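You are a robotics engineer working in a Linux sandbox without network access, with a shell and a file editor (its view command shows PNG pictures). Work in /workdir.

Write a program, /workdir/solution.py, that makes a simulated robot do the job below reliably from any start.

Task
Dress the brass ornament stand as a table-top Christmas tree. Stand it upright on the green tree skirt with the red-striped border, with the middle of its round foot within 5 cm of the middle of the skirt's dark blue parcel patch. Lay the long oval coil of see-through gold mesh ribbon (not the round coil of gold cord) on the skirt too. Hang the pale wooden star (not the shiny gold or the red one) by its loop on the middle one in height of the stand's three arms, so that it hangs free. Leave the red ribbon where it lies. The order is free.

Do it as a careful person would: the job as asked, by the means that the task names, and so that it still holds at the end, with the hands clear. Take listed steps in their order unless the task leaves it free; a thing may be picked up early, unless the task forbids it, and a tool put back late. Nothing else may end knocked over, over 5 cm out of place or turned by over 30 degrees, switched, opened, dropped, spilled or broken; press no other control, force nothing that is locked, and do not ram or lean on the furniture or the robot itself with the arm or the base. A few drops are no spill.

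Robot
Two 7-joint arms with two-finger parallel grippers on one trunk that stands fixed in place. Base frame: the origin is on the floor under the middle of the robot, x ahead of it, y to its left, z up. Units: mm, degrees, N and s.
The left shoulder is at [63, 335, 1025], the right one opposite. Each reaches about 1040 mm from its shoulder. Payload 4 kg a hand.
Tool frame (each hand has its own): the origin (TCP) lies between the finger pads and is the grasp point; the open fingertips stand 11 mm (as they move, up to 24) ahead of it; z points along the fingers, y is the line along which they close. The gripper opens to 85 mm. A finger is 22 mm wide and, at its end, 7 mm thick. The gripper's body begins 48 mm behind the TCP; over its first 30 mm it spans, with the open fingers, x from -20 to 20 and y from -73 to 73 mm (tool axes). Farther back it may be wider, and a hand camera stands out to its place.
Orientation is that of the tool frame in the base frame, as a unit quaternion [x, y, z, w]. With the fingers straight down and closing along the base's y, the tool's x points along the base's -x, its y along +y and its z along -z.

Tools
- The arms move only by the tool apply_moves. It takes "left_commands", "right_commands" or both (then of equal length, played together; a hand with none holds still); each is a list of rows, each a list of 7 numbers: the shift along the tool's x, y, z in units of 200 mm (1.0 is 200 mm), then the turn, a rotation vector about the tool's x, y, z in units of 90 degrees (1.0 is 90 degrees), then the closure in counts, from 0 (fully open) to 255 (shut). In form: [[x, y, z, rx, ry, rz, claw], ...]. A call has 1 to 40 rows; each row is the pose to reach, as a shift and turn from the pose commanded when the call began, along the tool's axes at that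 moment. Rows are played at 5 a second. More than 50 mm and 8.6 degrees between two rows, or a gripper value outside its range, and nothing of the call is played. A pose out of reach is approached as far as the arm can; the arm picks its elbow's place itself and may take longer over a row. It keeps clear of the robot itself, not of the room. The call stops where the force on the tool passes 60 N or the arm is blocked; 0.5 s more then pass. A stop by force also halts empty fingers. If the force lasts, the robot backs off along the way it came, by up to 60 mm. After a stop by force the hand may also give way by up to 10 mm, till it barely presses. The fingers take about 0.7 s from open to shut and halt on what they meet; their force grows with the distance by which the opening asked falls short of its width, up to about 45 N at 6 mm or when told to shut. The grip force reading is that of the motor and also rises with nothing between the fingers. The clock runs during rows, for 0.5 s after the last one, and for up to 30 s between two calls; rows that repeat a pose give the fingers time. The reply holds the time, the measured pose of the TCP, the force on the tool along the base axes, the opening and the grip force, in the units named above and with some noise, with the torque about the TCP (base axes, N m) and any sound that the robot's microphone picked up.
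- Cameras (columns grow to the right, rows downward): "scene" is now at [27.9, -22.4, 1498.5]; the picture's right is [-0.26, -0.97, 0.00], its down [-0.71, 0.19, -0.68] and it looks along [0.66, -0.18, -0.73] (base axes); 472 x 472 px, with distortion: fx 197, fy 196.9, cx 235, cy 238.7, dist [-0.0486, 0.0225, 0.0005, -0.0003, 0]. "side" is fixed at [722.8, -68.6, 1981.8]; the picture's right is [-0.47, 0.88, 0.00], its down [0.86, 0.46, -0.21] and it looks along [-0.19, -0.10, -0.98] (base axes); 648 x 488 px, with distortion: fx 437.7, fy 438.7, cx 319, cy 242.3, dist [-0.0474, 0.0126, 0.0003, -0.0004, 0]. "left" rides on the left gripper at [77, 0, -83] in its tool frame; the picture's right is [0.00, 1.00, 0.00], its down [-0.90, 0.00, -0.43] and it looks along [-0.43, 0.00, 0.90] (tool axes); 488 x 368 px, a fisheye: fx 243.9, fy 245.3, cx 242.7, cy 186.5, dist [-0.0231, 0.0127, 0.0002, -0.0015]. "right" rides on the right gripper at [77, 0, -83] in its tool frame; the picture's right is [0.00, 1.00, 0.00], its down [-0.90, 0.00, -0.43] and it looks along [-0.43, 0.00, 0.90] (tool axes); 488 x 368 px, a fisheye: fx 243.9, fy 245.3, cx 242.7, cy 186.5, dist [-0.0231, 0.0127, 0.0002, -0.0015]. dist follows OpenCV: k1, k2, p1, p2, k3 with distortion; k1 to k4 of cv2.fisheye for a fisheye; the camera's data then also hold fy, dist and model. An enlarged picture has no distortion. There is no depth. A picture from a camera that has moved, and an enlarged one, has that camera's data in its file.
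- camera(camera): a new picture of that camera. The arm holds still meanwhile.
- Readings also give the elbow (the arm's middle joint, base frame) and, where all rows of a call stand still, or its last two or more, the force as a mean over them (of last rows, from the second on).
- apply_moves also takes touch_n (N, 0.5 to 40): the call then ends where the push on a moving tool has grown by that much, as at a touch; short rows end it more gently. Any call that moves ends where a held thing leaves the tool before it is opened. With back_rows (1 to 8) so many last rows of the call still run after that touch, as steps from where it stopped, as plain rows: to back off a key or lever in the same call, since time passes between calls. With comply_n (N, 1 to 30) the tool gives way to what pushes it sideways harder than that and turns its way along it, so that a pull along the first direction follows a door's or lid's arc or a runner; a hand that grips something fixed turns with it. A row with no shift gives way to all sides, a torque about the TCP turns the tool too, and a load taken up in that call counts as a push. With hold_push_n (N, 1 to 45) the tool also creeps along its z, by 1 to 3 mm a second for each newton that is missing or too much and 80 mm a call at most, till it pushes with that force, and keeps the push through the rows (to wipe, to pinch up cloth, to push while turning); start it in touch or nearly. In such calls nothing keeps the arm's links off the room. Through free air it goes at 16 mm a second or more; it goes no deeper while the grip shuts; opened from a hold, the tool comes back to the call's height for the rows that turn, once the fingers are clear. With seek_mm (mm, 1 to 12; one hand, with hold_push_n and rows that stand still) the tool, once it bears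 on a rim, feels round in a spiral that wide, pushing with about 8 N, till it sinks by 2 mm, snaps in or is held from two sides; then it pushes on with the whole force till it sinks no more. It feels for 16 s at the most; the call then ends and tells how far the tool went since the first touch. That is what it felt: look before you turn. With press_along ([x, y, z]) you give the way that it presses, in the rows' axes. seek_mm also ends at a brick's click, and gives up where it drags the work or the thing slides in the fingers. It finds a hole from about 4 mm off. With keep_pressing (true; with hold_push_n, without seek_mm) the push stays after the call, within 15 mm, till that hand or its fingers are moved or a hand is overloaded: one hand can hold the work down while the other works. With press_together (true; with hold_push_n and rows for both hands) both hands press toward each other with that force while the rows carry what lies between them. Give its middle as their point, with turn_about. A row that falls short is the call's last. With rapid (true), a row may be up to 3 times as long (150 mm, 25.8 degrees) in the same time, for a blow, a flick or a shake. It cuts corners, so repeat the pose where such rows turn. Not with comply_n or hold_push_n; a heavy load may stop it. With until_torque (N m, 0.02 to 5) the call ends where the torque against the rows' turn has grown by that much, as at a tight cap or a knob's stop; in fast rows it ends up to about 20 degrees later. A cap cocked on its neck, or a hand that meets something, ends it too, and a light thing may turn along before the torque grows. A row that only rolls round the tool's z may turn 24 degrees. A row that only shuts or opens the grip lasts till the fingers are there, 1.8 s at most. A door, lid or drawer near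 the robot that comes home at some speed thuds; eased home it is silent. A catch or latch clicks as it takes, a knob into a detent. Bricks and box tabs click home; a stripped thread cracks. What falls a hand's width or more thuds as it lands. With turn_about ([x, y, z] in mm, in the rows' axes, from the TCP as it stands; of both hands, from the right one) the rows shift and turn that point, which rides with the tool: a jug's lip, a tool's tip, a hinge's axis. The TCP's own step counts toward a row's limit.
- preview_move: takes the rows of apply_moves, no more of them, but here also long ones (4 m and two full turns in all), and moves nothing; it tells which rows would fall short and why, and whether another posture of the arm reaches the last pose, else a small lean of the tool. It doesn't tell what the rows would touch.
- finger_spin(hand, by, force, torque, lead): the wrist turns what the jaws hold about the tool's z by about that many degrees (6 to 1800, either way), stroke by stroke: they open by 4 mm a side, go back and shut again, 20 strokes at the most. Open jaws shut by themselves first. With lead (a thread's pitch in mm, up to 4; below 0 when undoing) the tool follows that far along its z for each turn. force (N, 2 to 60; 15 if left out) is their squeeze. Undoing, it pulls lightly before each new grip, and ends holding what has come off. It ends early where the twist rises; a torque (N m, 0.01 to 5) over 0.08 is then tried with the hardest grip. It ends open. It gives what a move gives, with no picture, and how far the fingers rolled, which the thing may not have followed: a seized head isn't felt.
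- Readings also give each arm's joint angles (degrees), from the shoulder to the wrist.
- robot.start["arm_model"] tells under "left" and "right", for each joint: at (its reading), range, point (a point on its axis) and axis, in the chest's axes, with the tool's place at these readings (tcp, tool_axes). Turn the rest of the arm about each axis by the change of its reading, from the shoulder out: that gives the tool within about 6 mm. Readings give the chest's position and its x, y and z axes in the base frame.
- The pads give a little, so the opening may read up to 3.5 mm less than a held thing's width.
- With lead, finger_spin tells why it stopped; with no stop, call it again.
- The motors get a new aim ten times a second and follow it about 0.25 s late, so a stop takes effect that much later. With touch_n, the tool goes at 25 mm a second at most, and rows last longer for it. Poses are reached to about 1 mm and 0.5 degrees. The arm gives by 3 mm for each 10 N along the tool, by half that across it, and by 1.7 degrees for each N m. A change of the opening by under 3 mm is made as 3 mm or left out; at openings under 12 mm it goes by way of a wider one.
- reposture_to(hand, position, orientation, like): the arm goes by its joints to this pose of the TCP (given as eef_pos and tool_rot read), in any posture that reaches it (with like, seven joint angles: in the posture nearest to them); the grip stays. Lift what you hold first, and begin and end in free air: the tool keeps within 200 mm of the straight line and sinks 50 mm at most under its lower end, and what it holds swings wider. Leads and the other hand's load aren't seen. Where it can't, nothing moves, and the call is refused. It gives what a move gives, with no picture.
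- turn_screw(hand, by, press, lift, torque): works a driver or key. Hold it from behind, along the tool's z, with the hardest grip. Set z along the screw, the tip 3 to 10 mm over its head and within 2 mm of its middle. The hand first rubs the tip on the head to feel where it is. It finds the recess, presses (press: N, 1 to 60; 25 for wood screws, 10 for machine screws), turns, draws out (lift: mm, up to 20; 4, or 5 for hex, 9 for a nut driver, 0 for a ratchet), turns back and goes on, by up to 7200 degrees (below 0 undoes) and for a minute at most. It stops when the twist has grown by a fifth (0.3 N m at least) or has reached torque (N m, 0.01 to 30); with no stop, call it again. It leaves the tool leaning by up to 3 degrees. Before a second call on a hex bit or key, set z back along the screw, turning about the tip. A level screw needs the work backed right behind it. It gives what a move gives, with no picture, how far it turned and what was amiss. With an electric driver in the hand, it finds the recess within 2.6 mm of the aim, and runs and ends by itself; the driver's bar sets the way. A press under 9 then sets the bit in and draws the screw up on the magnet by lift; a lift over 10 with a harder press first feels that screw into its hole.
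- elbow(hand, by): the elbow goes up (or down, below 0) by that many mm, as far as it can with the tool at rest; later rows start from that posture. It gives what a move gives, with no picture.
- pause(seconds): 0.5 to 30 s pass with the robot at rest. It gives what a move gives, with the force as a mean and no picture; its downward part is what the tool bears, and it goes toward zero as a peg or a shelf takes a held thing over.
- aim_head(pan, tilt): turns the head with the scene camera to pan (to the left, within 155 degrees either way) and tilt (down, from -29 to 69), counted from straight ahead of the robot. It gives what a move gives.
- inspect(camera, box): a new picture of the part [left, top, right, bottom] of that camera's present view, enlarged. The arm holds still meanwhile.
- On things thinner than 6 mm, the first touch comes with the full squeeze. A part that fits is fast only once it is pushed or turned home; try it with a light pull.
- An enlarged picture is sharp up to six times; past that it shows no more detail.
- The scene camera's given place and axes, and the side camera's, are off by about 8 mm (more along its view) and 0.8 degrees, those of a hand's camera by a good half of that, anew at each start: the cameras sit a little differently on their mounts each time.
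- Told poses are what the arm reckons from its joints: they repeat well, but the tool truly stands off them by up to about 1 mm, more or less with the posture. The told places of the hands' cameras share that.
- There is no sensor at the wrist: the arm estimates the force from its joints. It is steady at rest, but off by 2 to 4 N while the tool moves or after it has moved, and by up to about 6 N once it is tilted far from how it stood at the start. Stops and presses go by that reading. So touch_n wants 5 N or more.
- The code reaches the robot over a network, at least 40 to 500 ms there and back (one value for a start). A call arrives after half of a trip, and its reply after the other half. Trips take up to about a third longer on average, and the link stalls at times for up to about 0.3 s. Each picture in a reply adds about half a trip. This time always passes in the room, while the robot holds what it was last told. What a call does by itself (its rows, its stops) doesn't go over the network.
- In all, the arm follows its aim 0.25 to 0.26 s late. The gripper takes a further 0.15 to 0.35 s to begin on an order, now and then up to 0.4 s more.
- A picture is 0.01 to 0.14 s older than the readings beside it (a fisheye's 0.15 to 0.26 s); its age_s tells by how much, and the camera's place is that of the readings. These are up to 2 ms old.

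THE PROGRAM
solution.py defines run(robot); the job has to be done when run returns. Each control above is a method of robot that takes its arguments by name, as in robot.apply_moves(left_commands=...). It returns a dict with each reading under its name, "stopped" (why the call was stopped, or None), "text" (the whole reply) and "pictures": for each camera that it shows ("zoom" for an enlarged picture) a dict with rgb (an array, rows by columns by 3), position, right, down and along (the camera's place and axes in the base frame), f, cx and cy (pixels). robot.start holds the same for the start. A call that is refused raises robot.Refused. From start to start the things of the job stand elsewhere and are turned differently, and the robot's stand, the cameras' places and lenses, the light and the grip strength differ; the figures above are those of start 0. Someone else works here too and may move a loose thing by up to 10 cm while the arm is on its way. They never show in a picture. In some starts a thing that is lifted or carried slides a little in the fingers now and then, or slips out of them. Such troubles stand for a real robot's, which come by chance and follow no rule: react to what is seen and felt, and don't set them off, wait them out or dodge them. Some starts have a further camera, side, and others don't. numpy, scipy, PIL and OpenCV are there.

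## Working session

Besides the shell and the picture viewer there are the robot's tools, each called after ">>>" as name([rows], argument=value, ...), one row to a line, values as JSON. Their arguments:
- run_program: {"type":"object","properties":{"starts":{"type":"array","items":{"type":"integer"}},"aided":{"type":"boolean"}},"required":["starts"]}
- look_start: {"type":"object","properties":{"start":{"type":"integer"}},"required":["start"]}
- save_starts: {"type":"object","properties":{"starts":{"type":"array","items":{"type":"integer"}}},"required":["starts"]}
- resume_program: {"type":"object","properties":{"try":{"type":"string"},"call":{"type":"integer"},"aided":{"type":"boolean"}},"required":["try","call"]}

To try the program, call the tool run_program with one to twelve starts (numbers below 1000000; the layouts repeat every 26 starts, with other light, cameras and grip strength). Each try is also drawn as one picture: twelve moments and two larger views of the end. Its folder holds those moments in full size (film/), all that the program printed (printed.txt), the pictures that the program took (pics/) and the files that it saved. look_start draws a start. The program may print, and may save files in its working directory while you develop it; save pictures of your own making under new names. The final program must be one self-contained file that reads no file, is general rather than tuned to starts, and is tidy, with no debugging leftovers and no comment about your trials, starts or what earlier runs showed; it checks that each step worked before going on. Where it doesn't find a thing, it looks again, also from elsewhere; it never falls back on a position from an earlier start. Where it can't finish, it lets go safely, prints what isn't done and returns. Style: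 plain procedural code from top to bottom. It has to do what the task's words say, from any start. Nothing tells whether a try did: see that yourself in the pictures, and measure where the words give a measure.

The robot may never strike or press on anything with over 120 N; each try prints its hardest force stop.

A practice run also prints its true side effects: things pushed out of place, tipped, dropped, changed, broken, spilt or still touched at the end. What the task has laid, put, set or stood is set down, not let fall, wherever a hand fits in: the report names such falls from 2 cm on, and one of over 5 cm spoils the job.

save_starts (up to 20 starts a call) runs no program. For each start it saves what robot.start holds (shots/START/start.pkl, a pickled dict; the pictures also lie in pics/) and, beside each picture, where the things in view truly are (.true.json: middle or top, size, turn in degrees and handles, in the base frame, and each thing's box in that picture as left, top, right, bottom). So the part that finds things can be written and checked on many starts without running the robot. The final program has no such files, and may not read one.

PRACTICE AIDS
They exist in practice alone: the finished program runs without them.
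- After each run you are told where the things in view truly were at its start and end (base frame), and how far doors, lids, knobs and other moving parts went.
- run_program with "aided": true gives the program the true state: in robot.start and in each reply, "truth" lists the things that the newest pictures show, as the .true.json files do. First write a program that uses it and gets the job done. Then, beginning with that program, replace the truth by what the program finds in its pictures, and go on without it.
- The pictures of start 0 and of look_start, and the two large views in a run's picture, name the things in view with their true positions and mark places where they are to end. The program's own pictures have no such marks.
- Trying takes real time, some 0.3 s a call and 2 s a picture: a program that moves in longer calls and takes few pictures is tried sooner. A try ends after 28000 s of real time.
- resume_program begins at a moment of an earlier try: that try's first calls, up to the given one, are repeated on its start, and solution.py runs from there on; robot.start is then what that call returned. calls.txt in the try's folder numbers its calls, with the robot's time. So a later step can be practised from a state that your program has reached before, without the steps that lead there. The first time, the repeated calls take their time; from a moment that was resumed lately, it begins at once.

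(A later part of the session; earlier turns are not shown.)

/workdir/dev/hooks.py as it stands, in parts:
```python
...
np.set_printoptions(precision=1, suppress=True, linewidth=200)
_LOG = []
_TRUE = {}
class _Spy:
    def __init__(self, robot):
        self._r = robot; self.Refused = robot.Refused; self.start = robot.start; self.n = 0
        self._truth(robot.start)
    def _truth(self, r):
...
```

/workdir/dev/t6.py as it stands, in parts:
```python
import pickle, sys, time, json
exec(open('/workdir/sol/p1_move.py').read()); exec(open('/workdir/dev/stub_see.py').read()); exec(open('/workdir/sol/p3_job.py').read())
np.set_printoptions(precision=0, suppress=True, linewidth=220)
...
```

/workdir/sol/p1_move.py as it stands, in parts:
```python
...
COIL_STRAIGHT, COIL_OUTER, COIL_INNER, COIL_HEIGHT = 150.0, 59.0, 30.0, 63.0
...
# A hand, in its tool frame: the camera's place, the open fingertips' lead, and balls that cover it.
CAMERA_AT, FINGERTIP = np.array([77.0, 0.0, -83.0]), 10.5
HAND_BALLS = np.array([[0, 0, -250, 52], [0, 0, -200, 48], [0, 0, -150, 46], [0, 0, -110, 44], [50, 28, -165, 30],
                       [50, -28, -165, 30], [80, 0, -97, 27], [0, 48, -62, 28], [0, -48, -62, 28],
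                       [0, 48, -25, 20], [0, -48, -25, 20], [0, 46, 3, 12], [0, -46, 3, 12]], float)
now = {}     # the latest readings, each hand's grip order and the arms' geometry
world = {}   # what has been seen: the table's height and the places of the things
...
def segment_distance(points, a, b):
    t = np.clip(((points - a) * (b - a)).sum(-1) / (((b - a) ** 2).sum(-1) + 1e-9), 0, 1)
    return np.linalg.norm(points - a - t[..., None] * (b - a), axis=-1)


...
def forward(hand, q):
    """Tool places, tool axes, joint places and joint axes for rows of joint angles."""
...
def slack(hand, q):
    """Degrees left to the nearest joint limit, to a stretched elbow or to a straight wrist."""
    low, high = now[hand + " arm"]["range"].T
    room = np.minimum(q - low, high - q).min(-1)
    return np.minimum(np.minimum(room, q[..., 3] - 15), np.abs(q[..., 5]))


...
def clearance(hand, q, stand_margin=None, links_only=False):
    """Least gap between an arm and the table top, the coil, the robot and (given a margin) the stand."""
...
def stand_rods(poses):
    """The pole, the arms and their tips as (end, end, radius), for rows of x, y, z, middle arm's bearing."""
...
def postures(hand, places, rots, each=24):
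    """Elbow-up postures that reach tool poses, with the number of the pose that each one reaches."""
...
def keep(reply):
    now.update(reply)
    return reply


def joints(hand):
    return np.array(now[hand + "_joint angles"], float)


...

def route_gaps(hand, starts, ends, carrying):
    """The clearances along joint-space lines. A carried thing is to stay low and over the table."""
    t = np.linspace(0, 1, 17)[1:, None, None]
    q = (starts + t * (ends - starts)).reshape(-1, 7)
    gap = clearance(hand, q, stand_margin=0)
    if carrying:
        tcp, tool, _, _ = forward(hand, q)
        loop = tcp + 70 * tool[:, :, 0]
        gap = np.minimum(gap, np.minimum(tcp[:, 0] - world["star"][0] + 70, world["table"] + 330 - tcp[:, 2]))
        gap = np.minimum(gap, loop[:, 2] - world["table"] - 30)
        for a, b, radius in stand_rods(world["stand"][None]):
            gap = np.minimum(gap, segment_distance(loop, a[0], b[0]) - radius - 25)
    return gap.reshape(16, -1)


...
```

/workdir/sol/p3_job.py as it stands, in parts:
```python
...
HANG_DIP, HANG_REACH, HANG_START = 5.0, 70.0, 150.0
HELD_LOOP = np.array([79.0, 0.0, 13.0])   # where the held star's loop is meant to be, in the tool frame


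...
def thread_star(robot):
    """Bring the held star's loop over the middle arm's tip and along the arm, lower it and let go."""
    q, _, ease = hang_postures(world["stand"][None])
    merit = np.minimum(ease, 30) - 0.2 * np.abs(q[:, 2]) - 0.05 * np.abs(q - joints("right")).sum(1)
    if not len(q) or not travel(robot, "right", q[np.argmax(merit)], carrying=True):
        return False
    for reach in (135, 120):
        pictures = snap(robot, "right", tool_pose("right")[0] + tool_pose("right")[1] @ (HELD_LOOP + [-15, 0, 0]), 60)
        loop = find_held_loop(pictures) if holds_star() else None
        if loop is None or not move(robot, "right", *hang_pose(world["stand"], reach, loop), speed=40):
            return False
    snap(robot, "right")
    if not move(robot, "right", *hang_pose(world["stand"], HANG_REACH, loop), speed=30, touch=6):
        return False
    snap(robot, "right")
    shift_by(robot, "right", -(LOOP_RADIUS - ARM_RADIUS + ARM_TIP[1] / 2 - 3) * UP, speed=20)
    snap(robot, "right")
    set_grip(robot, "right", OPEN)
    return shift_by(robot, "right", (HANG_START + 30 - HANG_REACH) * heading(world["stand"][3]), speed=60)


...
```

>>> run_program(starts=[0,2,4,5], aided=true)

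```text
start 0: the program ran to its end; ended at 286 s after 132 calls; force stops 0; side effects: none; picture: runs/011_start0/film.png
truly, at the start (base frame, mm): brass ornament stand middle [489.0, -442.0, 952.0], turned -144.0 degrees; tree skirt middle [726.0, 65.0, 766.0], its own corners [[579.0, -86.0, 771.0], [580.0, -86.0, 776.0], [579.0, -86.0, 762.0], [579.0, -86.0, 767.0]], 26% lying open; gold wired mesh ribbon middle [708.0, 381.0, 792.0], its own corners [[570.0, 375.0, 760.0], [570.0, 375.0, 823.0], [731.0, 442.0, 823.0], [731.0, 442.0, 760.0]], 14% lying open; wooden star ornament middle [430.0, -103.0, 764.0], turned 180.0 degrees; middle arm of the stand top [536.0, -486.0, 1022.0], turned 61.0 degrees
truly, at the end (base frame, mm): brass ornament stand middle [711.0, 146.0, 962.0], turned 160.0 degrees; tree skirt middle [726.0, 65.0, 766.0], its own corners [[579.0, -86.0, 771.0], [580.0, -86.0, 776.0], [579.0, -86.0, 762.0], [579.0, -86.0, 767.0]], 26% lying open; gold wired mesh ribbon middle [721.0, -58.0, 805.0], its own corners [[616.0, 31.0, 771.0], [615.0, 30.0, 834.0], [775.0, -25.0, 833.0], [770.0, -32.0, 771.0]], 16% lying open; wooden star ornament middle [701.0, 83.0, 978.0], turned 6.0 degrees; middle arm of the stand top [701.0, 82.0, 1032.0], turned 5.0 degrees
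truly, parts that move: right back drawer slides from 0 (shut) to 320 (open) mm: 0 at the start, 0 to 0 on the way, 0 at the end; middle back drawer slides from 0 (shut) to 320 (open) mm: 0 at the start, 0 to 0 on the way, 0 at the end
122] F[2.3, 1.2, 1.0] o66.0/44  
      ## TRUE 104 wooden star ornament [430.0, -104.0, 764.0] -> [430.0, -104.0, 856.0] -180.0 90
   #104 t238 apply_ r p[430, -61, 870] q[40, 32, 6, 99, -4, 50, -122] F[1.8, 0.4, 0.6] o66.0/45  
      ## TRUE 105 wooden star ornament [430.0, -104.0, 856.0] -> [746.0, -293.0, 916.0] -148.0 67
   #105 t241 repost r p[725, -254, 911] q[20, 38, 10, 89, 27, 25, -100] F[0.5, 1.2, -0.7] o66.0/44  
      ## TRUE 106 wooden star ornament [746.0, -293.0, 916.0] -> [895.0, -480.0, 1004.0] -110.0 34
   #106 t244 repost r p[864, -464, 976] q[0, 45, 13, 79, 54, 0, -74] F[1.0, -0.7, -2.6] o66.0/44  
      ## TRUE 107 wooden star ornament [895.0, -480.0, 1004.0] -> [929.0, -143.0, 1015.0] -49.0 17
   #107 t248 repost r p[908, -157, 979] q[-1, 60, 3, 63, 78, -45, -66] F[2.3, -0.7, -2.3] o66.0/44  
      ## TRUE 108 wooden star ornament [929.0, -143.0, 1015.0] -> [708.0, 0.0, 997.0] 5.0 5
   #108 t251 repost r p[709, -17, 956] q[0, 74, -2, 46, 99, -90, -60] F[4.3, -0.3, -2.5] o66.0/45  
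      held star centre in tool [42.5  0.4 13.6] 5.0 5
      ## TRUE 111 wooden star ornament [708.0, 0.0, 997.0] -> [706.0, 15.0, 998.0] 5.0 5
   #111 t253 apply_ r p[708, -2, 957] q[0, 74, -4, 47, 100, -88, -60] F[5.5, -1.8, -2.3] o66.0/45  
      held star centre in tool [42.4 -0.5 13.2] 5.0 5
      ## TRUE 114 wooden star ornament [706.0, 15.0, 998.0] -> [705.0, 30.0, 997.0] 5.0 5
   #114 t256 apply_ r p[707, 12, 956] q[1, 74, -4, 47, 99, -87, -60] F[5.0, -1.3, -2.4] o66.0/44  
      ## TRUE 116 wooden star ornament [705.0, 30.0, 998.0] -> [701.0, 80.0, 998.0] 5.0 5
   #116 t259 apply_ r p[702, 63, 957] q[6, 74, -5, 47, 97, -84, -60] F[5.6, -1.2, -1.8] o66.0/44  
      ## TRUE 118 wooden star ornament [701.0, 79.0, 998.0] -> [701.0, 79.0, 981.0] 5.0 5
   #118 t262 apply_ r p[702, 63, 940] q[6, 76, -5, 46, 97, -83, -59] F[4.3, -0.2, -1.4] o66.0/45  
      ## TRUE 120 wooden star ornament [701.0, 79.0, 981.0] -> [701.0, 83.0, 978.0] 6.0 0
   #120 t264 apply_ r p[702, 63, 940] q[6, 76, -5, 46, 97, -83, -59] F[4.3, -0.2, -1.4] o85.1/0  
   #121 t268 apply_ r p[712, -47, 940] q[-3, 76, -2, 44, 100, -93, -59] F[4.5, -0.8, -2.9] o85.1/0  
star True
   #128 t279 repost r p[654, -158, 1166] q[-11, 38, -2, 60, 121, -88, -83] F[3.6, -0.2, -0.5] o85.1/0  
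   #131 t283 repost r p[542, -419, 1186] q[-32, 15, 0, 73, 145, -86, -117] F[1.3, 0.4, -0.4] o85.1/0  
   #132 t286 repost r p[314, -583, 1205] q[-54, -7, -1, 87, 171, -82, -152] F[2.1, 1.6, 0.0] o85.1/0  
cpu 14 s

start 2: the program ran to its end; ended at 218 s after 110 calls; force stops 0; side effects: none; picture: runs/011_start2/film.png
truly, at the start (base frame, mm): brass ornament stand middle [541.0, -463.0, 952.0], turned -89.0 degrees; tree skirt middle [776.0, -35.0, 766.0], its own corners [[629.0, -186.0, 771.0], [630.0, -186.0, 776.0], [629.0, -186.0, 762.0], [629.0, -186.0, 767.0]], 26% lying open; gold wired mesh ribbon middle [758.0, 281.0, 792.0], its own corners [[620.0, 275.0, 760.0], [620.0, 275.0, 823.0], [781.0, 342.0, 823.0], [781.0, 342.0, 760.0]], 14% lying open; wooden star ornament middle [480.0, -203.0, 764.0], turned 180.0 degrees; middle arm of the stand top [604.0, -450.0, 1022.0], turned 116.0 degrees
truly, at the end (base frame, mm): brass ornament stand middle [732.0, 38.0, 962.0], turned 48.0 degrees; tree skirt middle [776.0, -35.0, 766.0], its own corners [[629.0, -186.0, 771.0], [630.0, -186.0, 776.0], [629.0, -186.0, 762.0], [629.0, -186.0, 767.0]], 26% lying open; gold wired mesh ribbon middle [729.0, -141.0, 806.0], its own corners [[635.0, -40.0, 774.0], [631.0, -44.0, 836.0], [785.0, -114.0, 833.0], [779.0, -122.0, 771.0]], 16% lying open; wooden star ornament middle [678.0, 71.0, 978.0], turned -108.0 degrees; middle arm of the stand top [677.0, 71.0, 1032.0], turned -107.0 degrees
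truly, parts that move: right back drawer slides from 0 (shut) to 320 (open) mm: 0 at the start, 0 to 0 on the way, 0 at the end; middle back drawer slides from 0 (shut) to 320 (open) mm: 0 at the start, 0 to 0 on the way, 0 at the end
 0.9, 1.6] o84.8/0  
   #81 t170 apply_ r p[481, -162, 778] q[25, 40, 5, 105, -6, 35, -107] F[-2.4, -0.9, 1.4] o66.5/37  
      ## TRUE 82 wooden star ornament [480.0, -203.0, 764.0] -> [480.0, -204.0, 856.0] -180.0 90
   #82 t172 apply_ r p[480, -162, 870] q[26, 31, 7, 101, -5, 49, -107] F[-1.5, -0.6, 0.4] o66.5/37  
      ## TRUE 83 wooden star ornament [480.0, -204.0, 856.0] -> [486.0, -335.0, 987.0] 114.0 98
   #83 t176 repost r p[523, -318, 1007] q[2, 18, 4, 92, -4, 63, -153] F[-0.1, -0.8, 0.6] o65.3/33  
      ## TRUE 84 wooden star ornament [486.0, -335.0, 987.0] -> [565.0, -291.0, 964.0] -175.0 48
   #84 t179 repost r p[566, -248, 945] q[31, 40, -4, 86, 47, 76, -146] F[0.2, 3.5, 0.7] o64.4/30  
      ## TRUE 85 wooden star ornament [565.0, -291.0, 964.0] -> [599.0, 95.0, 999.0] -107.0 5
   #85 t183 repost r p[581, 101, 956] q[60, 62, -13, 79, 100, 90, -140] F[-0.1, 0.2, -0.1] o64.4/30  
      held star centre in tool [44.1  0.3 14.6] -107.0 5
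      ## TRUE 88 wooden star ornament [599.0, 95.0, 999.0] -> [613.0, 90.0, 999.0] -107.0 5
   #88 t184 apply_ r p[596, 96, 956] q[58, 62, -12, 79, 100, 89, -139] F[-1.7, 0.3, 1.3] o64.4/30  
      held star centre in tool [44.2  0.5 14.6] -107.0 5
      ## TRUE 91 wooden star ornament [613.0, 90.0, 999.0] -> [628.0, 86.0, 999.0] -107.0 5
   #91 t186 apply_ r p[610, 92, 956] q[57, 63, -12, 78, 101, 87, -139] F[-1.3, 0.4, 0.9] o64.4/30  
      ## TRUE 93 wooden star ornament [628.0, 86.0, 999.0] -> [675.0, 72.0, 1000.0] -107.0 5
   #93 t189 apply_ r p[657, 78, 957] q[54, 64, -10, 75, 104, 83, -137] F[-2.2, -0.1, -0.5] o64.4/30  
      ## TRUE 95 wooden star ornament [675.0, 72.0, 1000.0] -> [675.0, 72.0, 983.0] -107.0 5
   #95 t192 apply_ r p[658, 77, 940] q[54, 65, -10, 75, 104, 83, -139] F[0.6, 1.3, 0.4] o64.4/29  
      ## TRUE 97 wooden star ornament [675.0, 72.0, 983.0] -> [678.0, 71.0, 978.0] -108.0 0
   #97 t193 apply_ r p[658, 77, 940] q[54, 65, -10, 75, 104, 83, -139] F[0.6, 1.3, 0.6] o84.8/0  
   #98 t197 apply_ r p[552, 110, 940] q[62, 64, -13, 79, 98, 93, -142] F[-0.2, 1.5, 1.4] o85.2/0  
star True
   #105 t207 repost r p[475, -244, 994] q[36, 46, -8, 80, 46, 105, -118] F[0.3, 4.1, 1.3] o84.8/0  
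   #106 t211 repost r p[528, 54, 1258] q[43, 26, -24, 50, 46, 86, -59] F[-1.9, 0.9, 0.1] o84.8/0  
   #109 t215 repost r p[532, -373, 1226] q[-4, 9, -11, 69, 17, 84, -15] F[-1.1, 3.1, 1.5] o84.8/0  
   #110 t218 repost r p[314, -578, 1205] q[-53, -7, -1, 87, -9, 82, 27] F[-1.8, 0.3, 0.9] o84.8/0  
cpu 11 s

start 4: the program ran to its end; ended at 223 s after 109 calls; force stops 0; side effects: none; picture: runs/011_start4/film.png
truly, at the start (base frame, mm): brass ornament stand middle [660.0, -540.0, 952.0], turned -23.0 degrees; tree skirt middle [776.0, 15.0, 766.0], its own corners [[629.0, -136.0, 771.0], [630.0, -136.0, 776.0], [629.0, -136.0, 762.0], [629.0, -136.0, 767.0]], 26% lying open; gold wired mesh ribbon middle [758.0, 331.0, 792.0], its own corners [[620.0, 325.0, 760.0], [620.0, 325.0, 823.0], [781.0, 392.0, 823.0], [781.0, 392.0, 760.0]], 14% lying open; wooden star ornament middle [480.0, -153.0, 764.0], turned 180.0 degrees; middle arm of the stand top [674.0, -477.0, 1022.0], turned -178.0 degrees
truly, at the end (base frame, mm): brass ornament stand middle [758.0, 92.0, 962.0], turned 138.0 degrees; tree skirt middle [776.0, 15.0, 766.0], its own corners [[629.0, -136.0, 771.0], [630.0, -136.0, 776.0], [629.0, -136.0, 762.0], [629.0, -136.0, 767.0]], 26% lying open; gold wired mesh ribbon middle [731.0, -91.0, 806.0], its own corners [[639.0, 11.0, 773.0], [635.0, 7.0, 836.0], [785.0, -63.0, 833.0], [780.0, -71.0, 771.0]], 16% lying open; wooden star ornament middle [725.0, 39.0, 978.0], turned -17.0 degrees; middle arm of the stand top [725.0, 37.0, 1032.0], turned -17.0 degrees
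truly, parts that move: right back drawer slides from 0 (shut) to 320 (open) mm: 0 at the start, 0 to 0 on the way, 0 at the end; middle back drawer slides from 0 (shut) to 320 (open) mm: 0 at the start, 0 to 0 on the way, 0 at the end
 -3, 51, -114] F[0.8, 0.1, 0.0] o66.0/44  
      ## TRUE 80 wooden star ornament [479.0, -154.0, 856.0] -> [703.0, -382.0, 918.0] -164.0 74
   #80 t177 repost r p[691, -340, 917] q[14, 33, 12, 99, 24, 18, -105] F[-0.9, 2.1, 0.3] o66.0/43  
      ## TRUE 81 wooden star ornament [703.0, -382.0, 918.0] -> [772.0, -551.0, 1018.0] -128.0 51
   #81 t179 repost r p[750, -518, 999] q[-2, 33, 22, 101, 46, -16, -92] F[-0.9, 2.3, -1.2] o66.0/44  
      ## TRUE 82 wooden star ornament [772.0, -551.0, 1018.0] -> [839.0, -254.0, 989.0] -66.0 30
   #82 t182 repost r p[807, -257, 957] q[-4, 46, 8, 93, 64, -45, -62] F[0.4, 1.7, 0.5] o66.0/43  
      ## TRUE 83 wooden star ornament [839.0, -254.0, 989.0] -> [700.0, -41.0, 997.0] -17.0 5
   #83 t184 repost r p[695, -59, 956] q[-3, 60, -2, 85, 82, -77, -35] F[3.9, -0.1, 2.7] o66.0/44  
      held star centre in tool [42.1 -0.5 14.9] -17.0 5
      ## TRUE 86 wooden star ornament [700.0, -41.0, 997.0] -> [705.0, -27.0, 998.0] -17.0 5
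   #86 t186 apply_ r p[700, -44, 957] q[-2, 60, -2, 84, 81, -75, -36] F[1.6, -0.3, 2.7] o66.0/43  
      held star centre in tool [42.6 -0.4 14. ] -17.0 5
      ## TRUE 89 wooden star ornament [705.0, -27.0, 998.0] -> [709.0, -12.0, 997.0] -17.0 5
   #89 t188 apply_ r p[703, -30, 956] q[-1, 60, -2, 83, 80, -74, -36] F[2.8, 1.5, 2.1] o66.0/43  
      ## TRUE 91 wooden star ornament [709.0, -12.0, 997.0] -> [724.0, 34.0, 997.0] -17.0 5
   #91 t192 apply_ r p[719, 17, 956] q[3, 62, -4, 78, 78, -70, -38] F[3.2, 1.4, 1.9] o66.0/43  
      ## TRUE 93 wooden star ornament [724.0, 34.0, 997.0] -> [724.0, 34.0, 980.0] -17.0 5
   #93 t194 apply_ r p[719, 17, 938] q[3, 64, -4, 78, 78, -70, -36] F[1.8, 1.6, 3.0] o66.0/44  
      ## TRUE 95 wooden star ornament [724.0, 34.0, 980.0] -> [725.0, 39.0, 978.0] -17.0 0
   #95 t196 apply_ r p[719, 17, 939] q[3, 63, -4, 78, 78, -70, -37] F[1.7, 1.3, 3.2] o85.2/0  
   #96 t200 apply_ r p[687, -89, 939] q[-7, 61, -1, 86, 84, -78, -33] F[2.1, 1.1, 2.1] o85.2/0  
star True
   #103 t210 repost r p[600, -173, 1165] q[-9, 18, 3, 92, 114, -67, -80] F[1.9, 1.0, 1.6] o85.2/0  
   #106 t214 repost r p[728, -430, 1330] q[-18, 11, 5, 91, 83, -30, -52] F[-1.9, 5.5, -0.2] o85.2/0  
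   #107 t217 repost r p[597, -707, 1368] q[-34, 5, -3, 89, 56, 8, -28] F[-0.3, 1.7, -1.9] o85.2/0  
   #108 t220 repost r p[394, -754, 1268] q[-42, -1, 0, 89, 24, 45, 0] F[-1.7, 1.4, 0.8] o85.2/0  
   #109 t222 repost r p[306, -584, 1204] q[-48, -8, 5, 88, -9, 82, 28] F[-0.6, 0.3, -0.1] o85.2/0  
cpu 11 s

start 5: the program ran to its end; ended at 216 s after 112 calls; force stops 0; side effects: none; picture: runs/011_start5/film.png
truly, at the start (base frame, mm): brass ornament stand middle [617.0, -277.0, 952.0], turned 88.0 degrees; tree skirt middle [726.0, 65.0, 766.0], its own corners [[579.0, -86.0, 771.0], [580.0, -86.0, 776.0], [579.0, -86.0, 762.0], [579.0, -86.0, 767.0]], 26% lying open; gold wired mesh ribbon middle [708.0, 381.0, 792.0], its own corners [[570.0, 375.0, 760.0], [570.0, 375.0, 823.0], [731.0, 442.0, 823.0], [731.0, 442.0, 760.0]], 14% lying open; wooden star ornament middle [430.0, -103.0, 764.0], turned 180.0 degrees; middle arm of the stand top [554.0, -287.0, 1022.0], turned -67.0 degrees
truly, at the end (base frame, mm): brass ornament stand middle [708.0, 143.0, 962.0], turned 138.0 degrees; tree skirt middle [726.0, 65.0, 766.0], its own corners [[579.0, -86.0, 771.0], [580.0, -86.0, 776.0], [579.0, -86.0, 762.0], [579.0, -86.0, 767.0]], 26% lying open; gold wired mesh ribbon middle [722.0, -58.0, 805.0], its own corners [[617.0, 27.0, 771.0], [617.0, 27.0, 834.0], [774.0, -27.0, 833.0], [769.0, -33.0, 771.0]], 16% lying open; wooden star ornament middle [675.0, 88.0, 978.0], turned -16.0 degrees; middle arm of the stand top [675.0, 87.0, 1032.0], turned -17.0 degrees
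truly, parts that move: right back drawer slides from 0 (shut) to 320 (open) mm: 0 at the start, 0 to 0 on the way, 0 at the end; middle back drawer slides from 0 (shut) to 320 (open) mm: 0 at the start, 0 to 0 on the way, 0 at the end
0, 31, 6, 100, -4, 50, -122] F[0.2, -0.9, -2.0] o66.4/37  
      ## TRUE 83 wooden star ornament [429.0, -104.0, 856.0] -> [667.0, -304.0, 905.0] -163.0 77
   #83 t174 repost r p[654, -262, 908] q[24, 31, 16, 104, 16, 16, -104] F[1.7, -0.5, -2.4] o66.4/37  
      ## TRUE 84 wooden star ornament [667.0, -304.0, 905.0] -> [749.0, -471.0, 995.0] -128.0 54
   #84 t176 repost r p[725, -437, 979] q[7, 31, 23, 108, 43, -17, -93] F[2.7, 1.1, 0.0] o66.4/37  
      ## TRUE 85 wooden star ornament [749.0, -471.0, 995.0] -> [789.0, -188.0, 971.0] -65.0 33
   #85 t179 repost r p[757, -192, 942] q[3, 43, 9, 102, 59, -45, -59] F[1.8, -2.1, 0.8] o66.4/38  
      ## TRUE 86 wooden star ornament [789.0, -188.0, 971.0] -> [650.0, 8.0, 997.0] -17.0 5
   #86 t181 repost r p[645, -8, 957] q[2, 56, -2, 96, 75, -75, -27] F[0.5, -0.6, -0.1] o66.4/38  
      held star centre in tool [41.4  0.1 13.3] -17.0 5
      ## TRUE 89 wooden star ornament [650.0, 8.0, 997.0] -> [655.0, 24.0, 996.0] -17.0 5
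   #89 t182 apply_ r p[650, 8, 956] q[3, 56, -2, 95, 74, -73, -28] F[2.9, 0.0, 0.3] o66.4/38  
      held star centre in tool [41.8 -0.2 13.4] -17.0 5
      ## TRUE 92 wooden star ornament [655.0, 24.0, 996.0] -> [659.0, 37.0, 998.0] -17.0 5
   #92 t184 apply_ r p[654, 20, 957] q[4, 56, -3, 94, 73, -72, -28] F[-0.1, 0.2, 1.1] o66.4/38  
      ## TRUE 94 wooden star ornament [659.0, 37.0, 998.0] -> [674.0, 85.0, 997.0] -17.0 5
   #94 t187 apply_ r p[669, 68, 956] q[8, 58, -5, 89, 70, -68, -30] F[0.3, -0.4, 1.3] o66.4/38  
      ## TRUE 96 wooden star ornament [674.0, 85.0, 997.0] -> [674.0, 85.0, 980.0] -17.0 5
   #96 t189 apply_ r p[669, 69, 940] q[8, 60, -5, 88, 70, -68, -28] F[2.5, -0.1, 1.8] o66.4/37  
      ## TRUE 98 wooden star ornament [674.0, 85.0, 980.0] -> [675.0, 88.0, 978.0] -16.0 0
   #98 t191 apply_ r p[669, 69, 940] q[8, 60, -5, 88, 70, -68, -28] F[2.5, -0.1, 1.9] o84.8/0  
   #99 t194 apply_ r p[637, -37, 939] q[-1, 58, -1, 98, 77, -78, -24] F[2.6, 3.1, 0.1] o84.8/0  
star True
   #106 t204 repost r p[575, -133, 1165] q[-4, 16, 4, 94, 114, -68, -79] F[2.3, 2.3, -0.5] o84.8/0  
   #109 t208 repost r p[725, -392, 1326] q[-13, 10, 7, 92, 82, -31, -51] F[1.3, 1.3, -2.4] o84.8/0  
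   #110 t211 repost r p[606, -686, 1365] q[-29, 4, 2, 91, 55, 6, -27] F[3.8, 0.2, -1.3] o84.8/0  
   #111 t213 repost r p[399, -749, 1267] q[-36, -2, 5, 90, 24, 44, 0] F[1.4, 0.3, -1.2] o84.8/0  
   #112 t216 repost r p[306, -583, 1205] q[-49, -8, 5, 88, -9, 82, 28] F[0.4, -2.4, 1.4] o84.8/0  
cpu 12 s
```

```bash
cd /workdir && python3 - <<'E'
s = open('sol/p1_move.py').read()
a, b = s.index('def route_gaps'), len(s)
s = s[:a] + '''def route_gaps(hand, starts, ends, carrying, farthest):
    """The clearances along joint-space lines. Beyond the farthest x, things of no concern may stand."""
    t = np.linspace(0, 1, 17)[1:, None, None]
    q = (starts + t * (ends - starts)).reshape(-1, 7)
    tcp, tool, _, _ = forward(hand, q)
    gap = np.minimum(clearance(hand, q, stand_margin=0), np.maximum(farthest - tcp[:, 0], tcp[:, 2] - world["table"] - 280))
    if carrying:   # the star is to stay low, over the table and clear of the stand
        loop = tcp + tool @ HELD_LOOP
        gap = np.minimum(gap, np.minimum(tcp[:, 0] - world["star"][0] + 70, world["table"] + 380 - tcp[:, 2]))
        gap = np.minimum(gap, loop[:, 2] - world["table"] - COIL_HEIGHT)
        for a, b, radius in stand_rods(world["stand"][None]):
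            gap = np.minimum(gap, segment_distance(loop, a[0], b[0]) - radius - 20)
    return gap.reshape(16, -1)


def plan_route(hand, goal, carrying):
    """The cost of a way to a posture through free air, and its postures, last first."""
    start, rng = joints(hand), np.random.default_rng(1)
    low, high = now[hand + " arm"]["range"].T
    blend = start + rng.uniform(0, 1, (300, 1)) * (goal - start)
    spread = rng.uniform(0.1, 1, (300, 1)) * rng.normal(size=(300, 7)) * [30, 25, 30, 25, 40, 40, 30]
    vias = np.vstack([(start + goal) / 2, np.clip(blend + spread - [0, 8, 0, 0, 0, 0, 0], low + 10, high - 10)])
    ends = np.array([start, goal])
    farthest, cost, least = forward(hand, ends)[0][:, 0].max() + 90, 0, np.inf
    for leg in ((start, vias), (vias, goal)):
        gaps = route_gaps(hand, *leg, carrying, farthest)
        cost += np.linalg.norm(leg[1] - leg[0], axis=1) * (1 + np.mean((np.maximum(120 - gaps, 0) / 50) ** 2, axis=0))
        least = np.minimum(least, gaps.min(0))
    needed = min(25, route_gaps(hand, ends, ends, carrying, farthest).min() - 4)
    cost[0] *= 0.85
    cost = np.where(least < min(needed, 5), np.inf, cost + 30 * np.maximum(needed - least, 0))
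    best = np.argmin(cost)
    return cost[best], [goal] if best == 0 else [goal, vias[best]]


def travel(robot, hand, goals, merits=(0.0,), carrying=False):
    """Take the arm by its joints to one of some postures, weighing their merits against the ways there."""
    goals, merits, routes = np.reshape(goals, (-1, 7)), np.array(merits, float), []
    while len(routes) < 3 and merits.max(initial=-np.inf) > -np.inf:
        best = np.argmax(merits)
        cost, way = plan_route(hand, goals[best], carrying)
        routes.append((0.04 * cost - merits[best], way))
        merits[np.abs(goals - goals[best]).max(1) < 60] = -np.inf
    cost, pending = min(routes, key=lambda route: route[0], default=(np.inf, []))
    while pending and cost < np.inf:
        start, q = joints(hand), pending[-1]
        reach = np.abs(q - start).max()
        if reach < 60:
            tcp, tool, _, _ = forward(hand, q)
            try:
                reply = robot.reposture_to(hand=hand, position=tcp[0].tolist(), like=q.tolist(),
                                           orientation=Rotation.from_matrix(tool[0]).as_quat().tolist())
                if keep(reply)["stopped"]:
                    return False
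                pending.pop()
                continue
            except robot.Refused:
                if reach < 12:
                    return False
        pending.append((start + q) / 2)
    return cost < np.inf


def comfort(hand, q):
    return np.minimum(slack(hand, q), 30) - 0.2 * np.abs(q[:, 2]) - 0.04 * np.abs(q - joints(hand)).sum(1)


def go_to(robot, hand, places, rots):
    """Take the empty hand to whichever of some poses it reaches in a near and comfortable posture."""
    q, _ = postures(hand, places, rots, each=80 if np.ndim(places) == 1 else 14)
    gaps = clearance(hand, q, 0) if len(q) else np.zeros(0)
    return travel(robot, hand, q, np.where(gaps > 10, comfort(hand, q) + 0.6 * np.minimum(gaps, 100), -np.inf))
'''
s = s.replace('''CAMERA_AT, FINGERTIP = np.array([77.0, 0.0, -83.0]), 10.5
''', '''CAMERA_AT, FINGERTIP = np.array([77.0, 0.0, -83.0]), 10.5
HELD_LOOP = np.array([79.0, 0.0, 14.0])   # where the held star's loop is meant to be
''')
open('sol/p1_move.py', 'w').write(s)
s = open('sol/p3_job.py').read()
s = s.replace('''HELD_LOOP = np.array([79.0, 0.0, 13.0])   # where the held star's loop is meant to be, in the tool frame
''', '')
s = s.replace('''    merit = np.minimum(ease, 30) - 0.2 * np.abs(q[:, 2]) - 0.05 * np.abs(q - joints("right")).sum(1)
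    if not len(q) or not travel(robot, "right", q[np.argmax(merit)], carrying=True):
''', '''    if not travel(robot, "right", q, np.where(ease > 5, comfort("right", q) + 0.5 * np.minimum(ease, 20), -np.inf), True):
''')
open('sol/p3_job.py', 'w').write(s)
s=open('dev/hooks.py').read()
s=s.replace("_LOG = []", "_LOG = []\n_OUT = open('trace.txt', 'w'); _print = print\ndef print(*a, **k):\n    _print(*a, file=_OUT, flush=True)\n    if not str(a[0]).startswith('  '): _print(*a)\n")
open('dev/hooks.py','w').write(s)
E
cat sol/p1_move.py dev/stub_see.py sol/p3_job.py dev/hooks.py > solution.py
```

```text
(no output)
```

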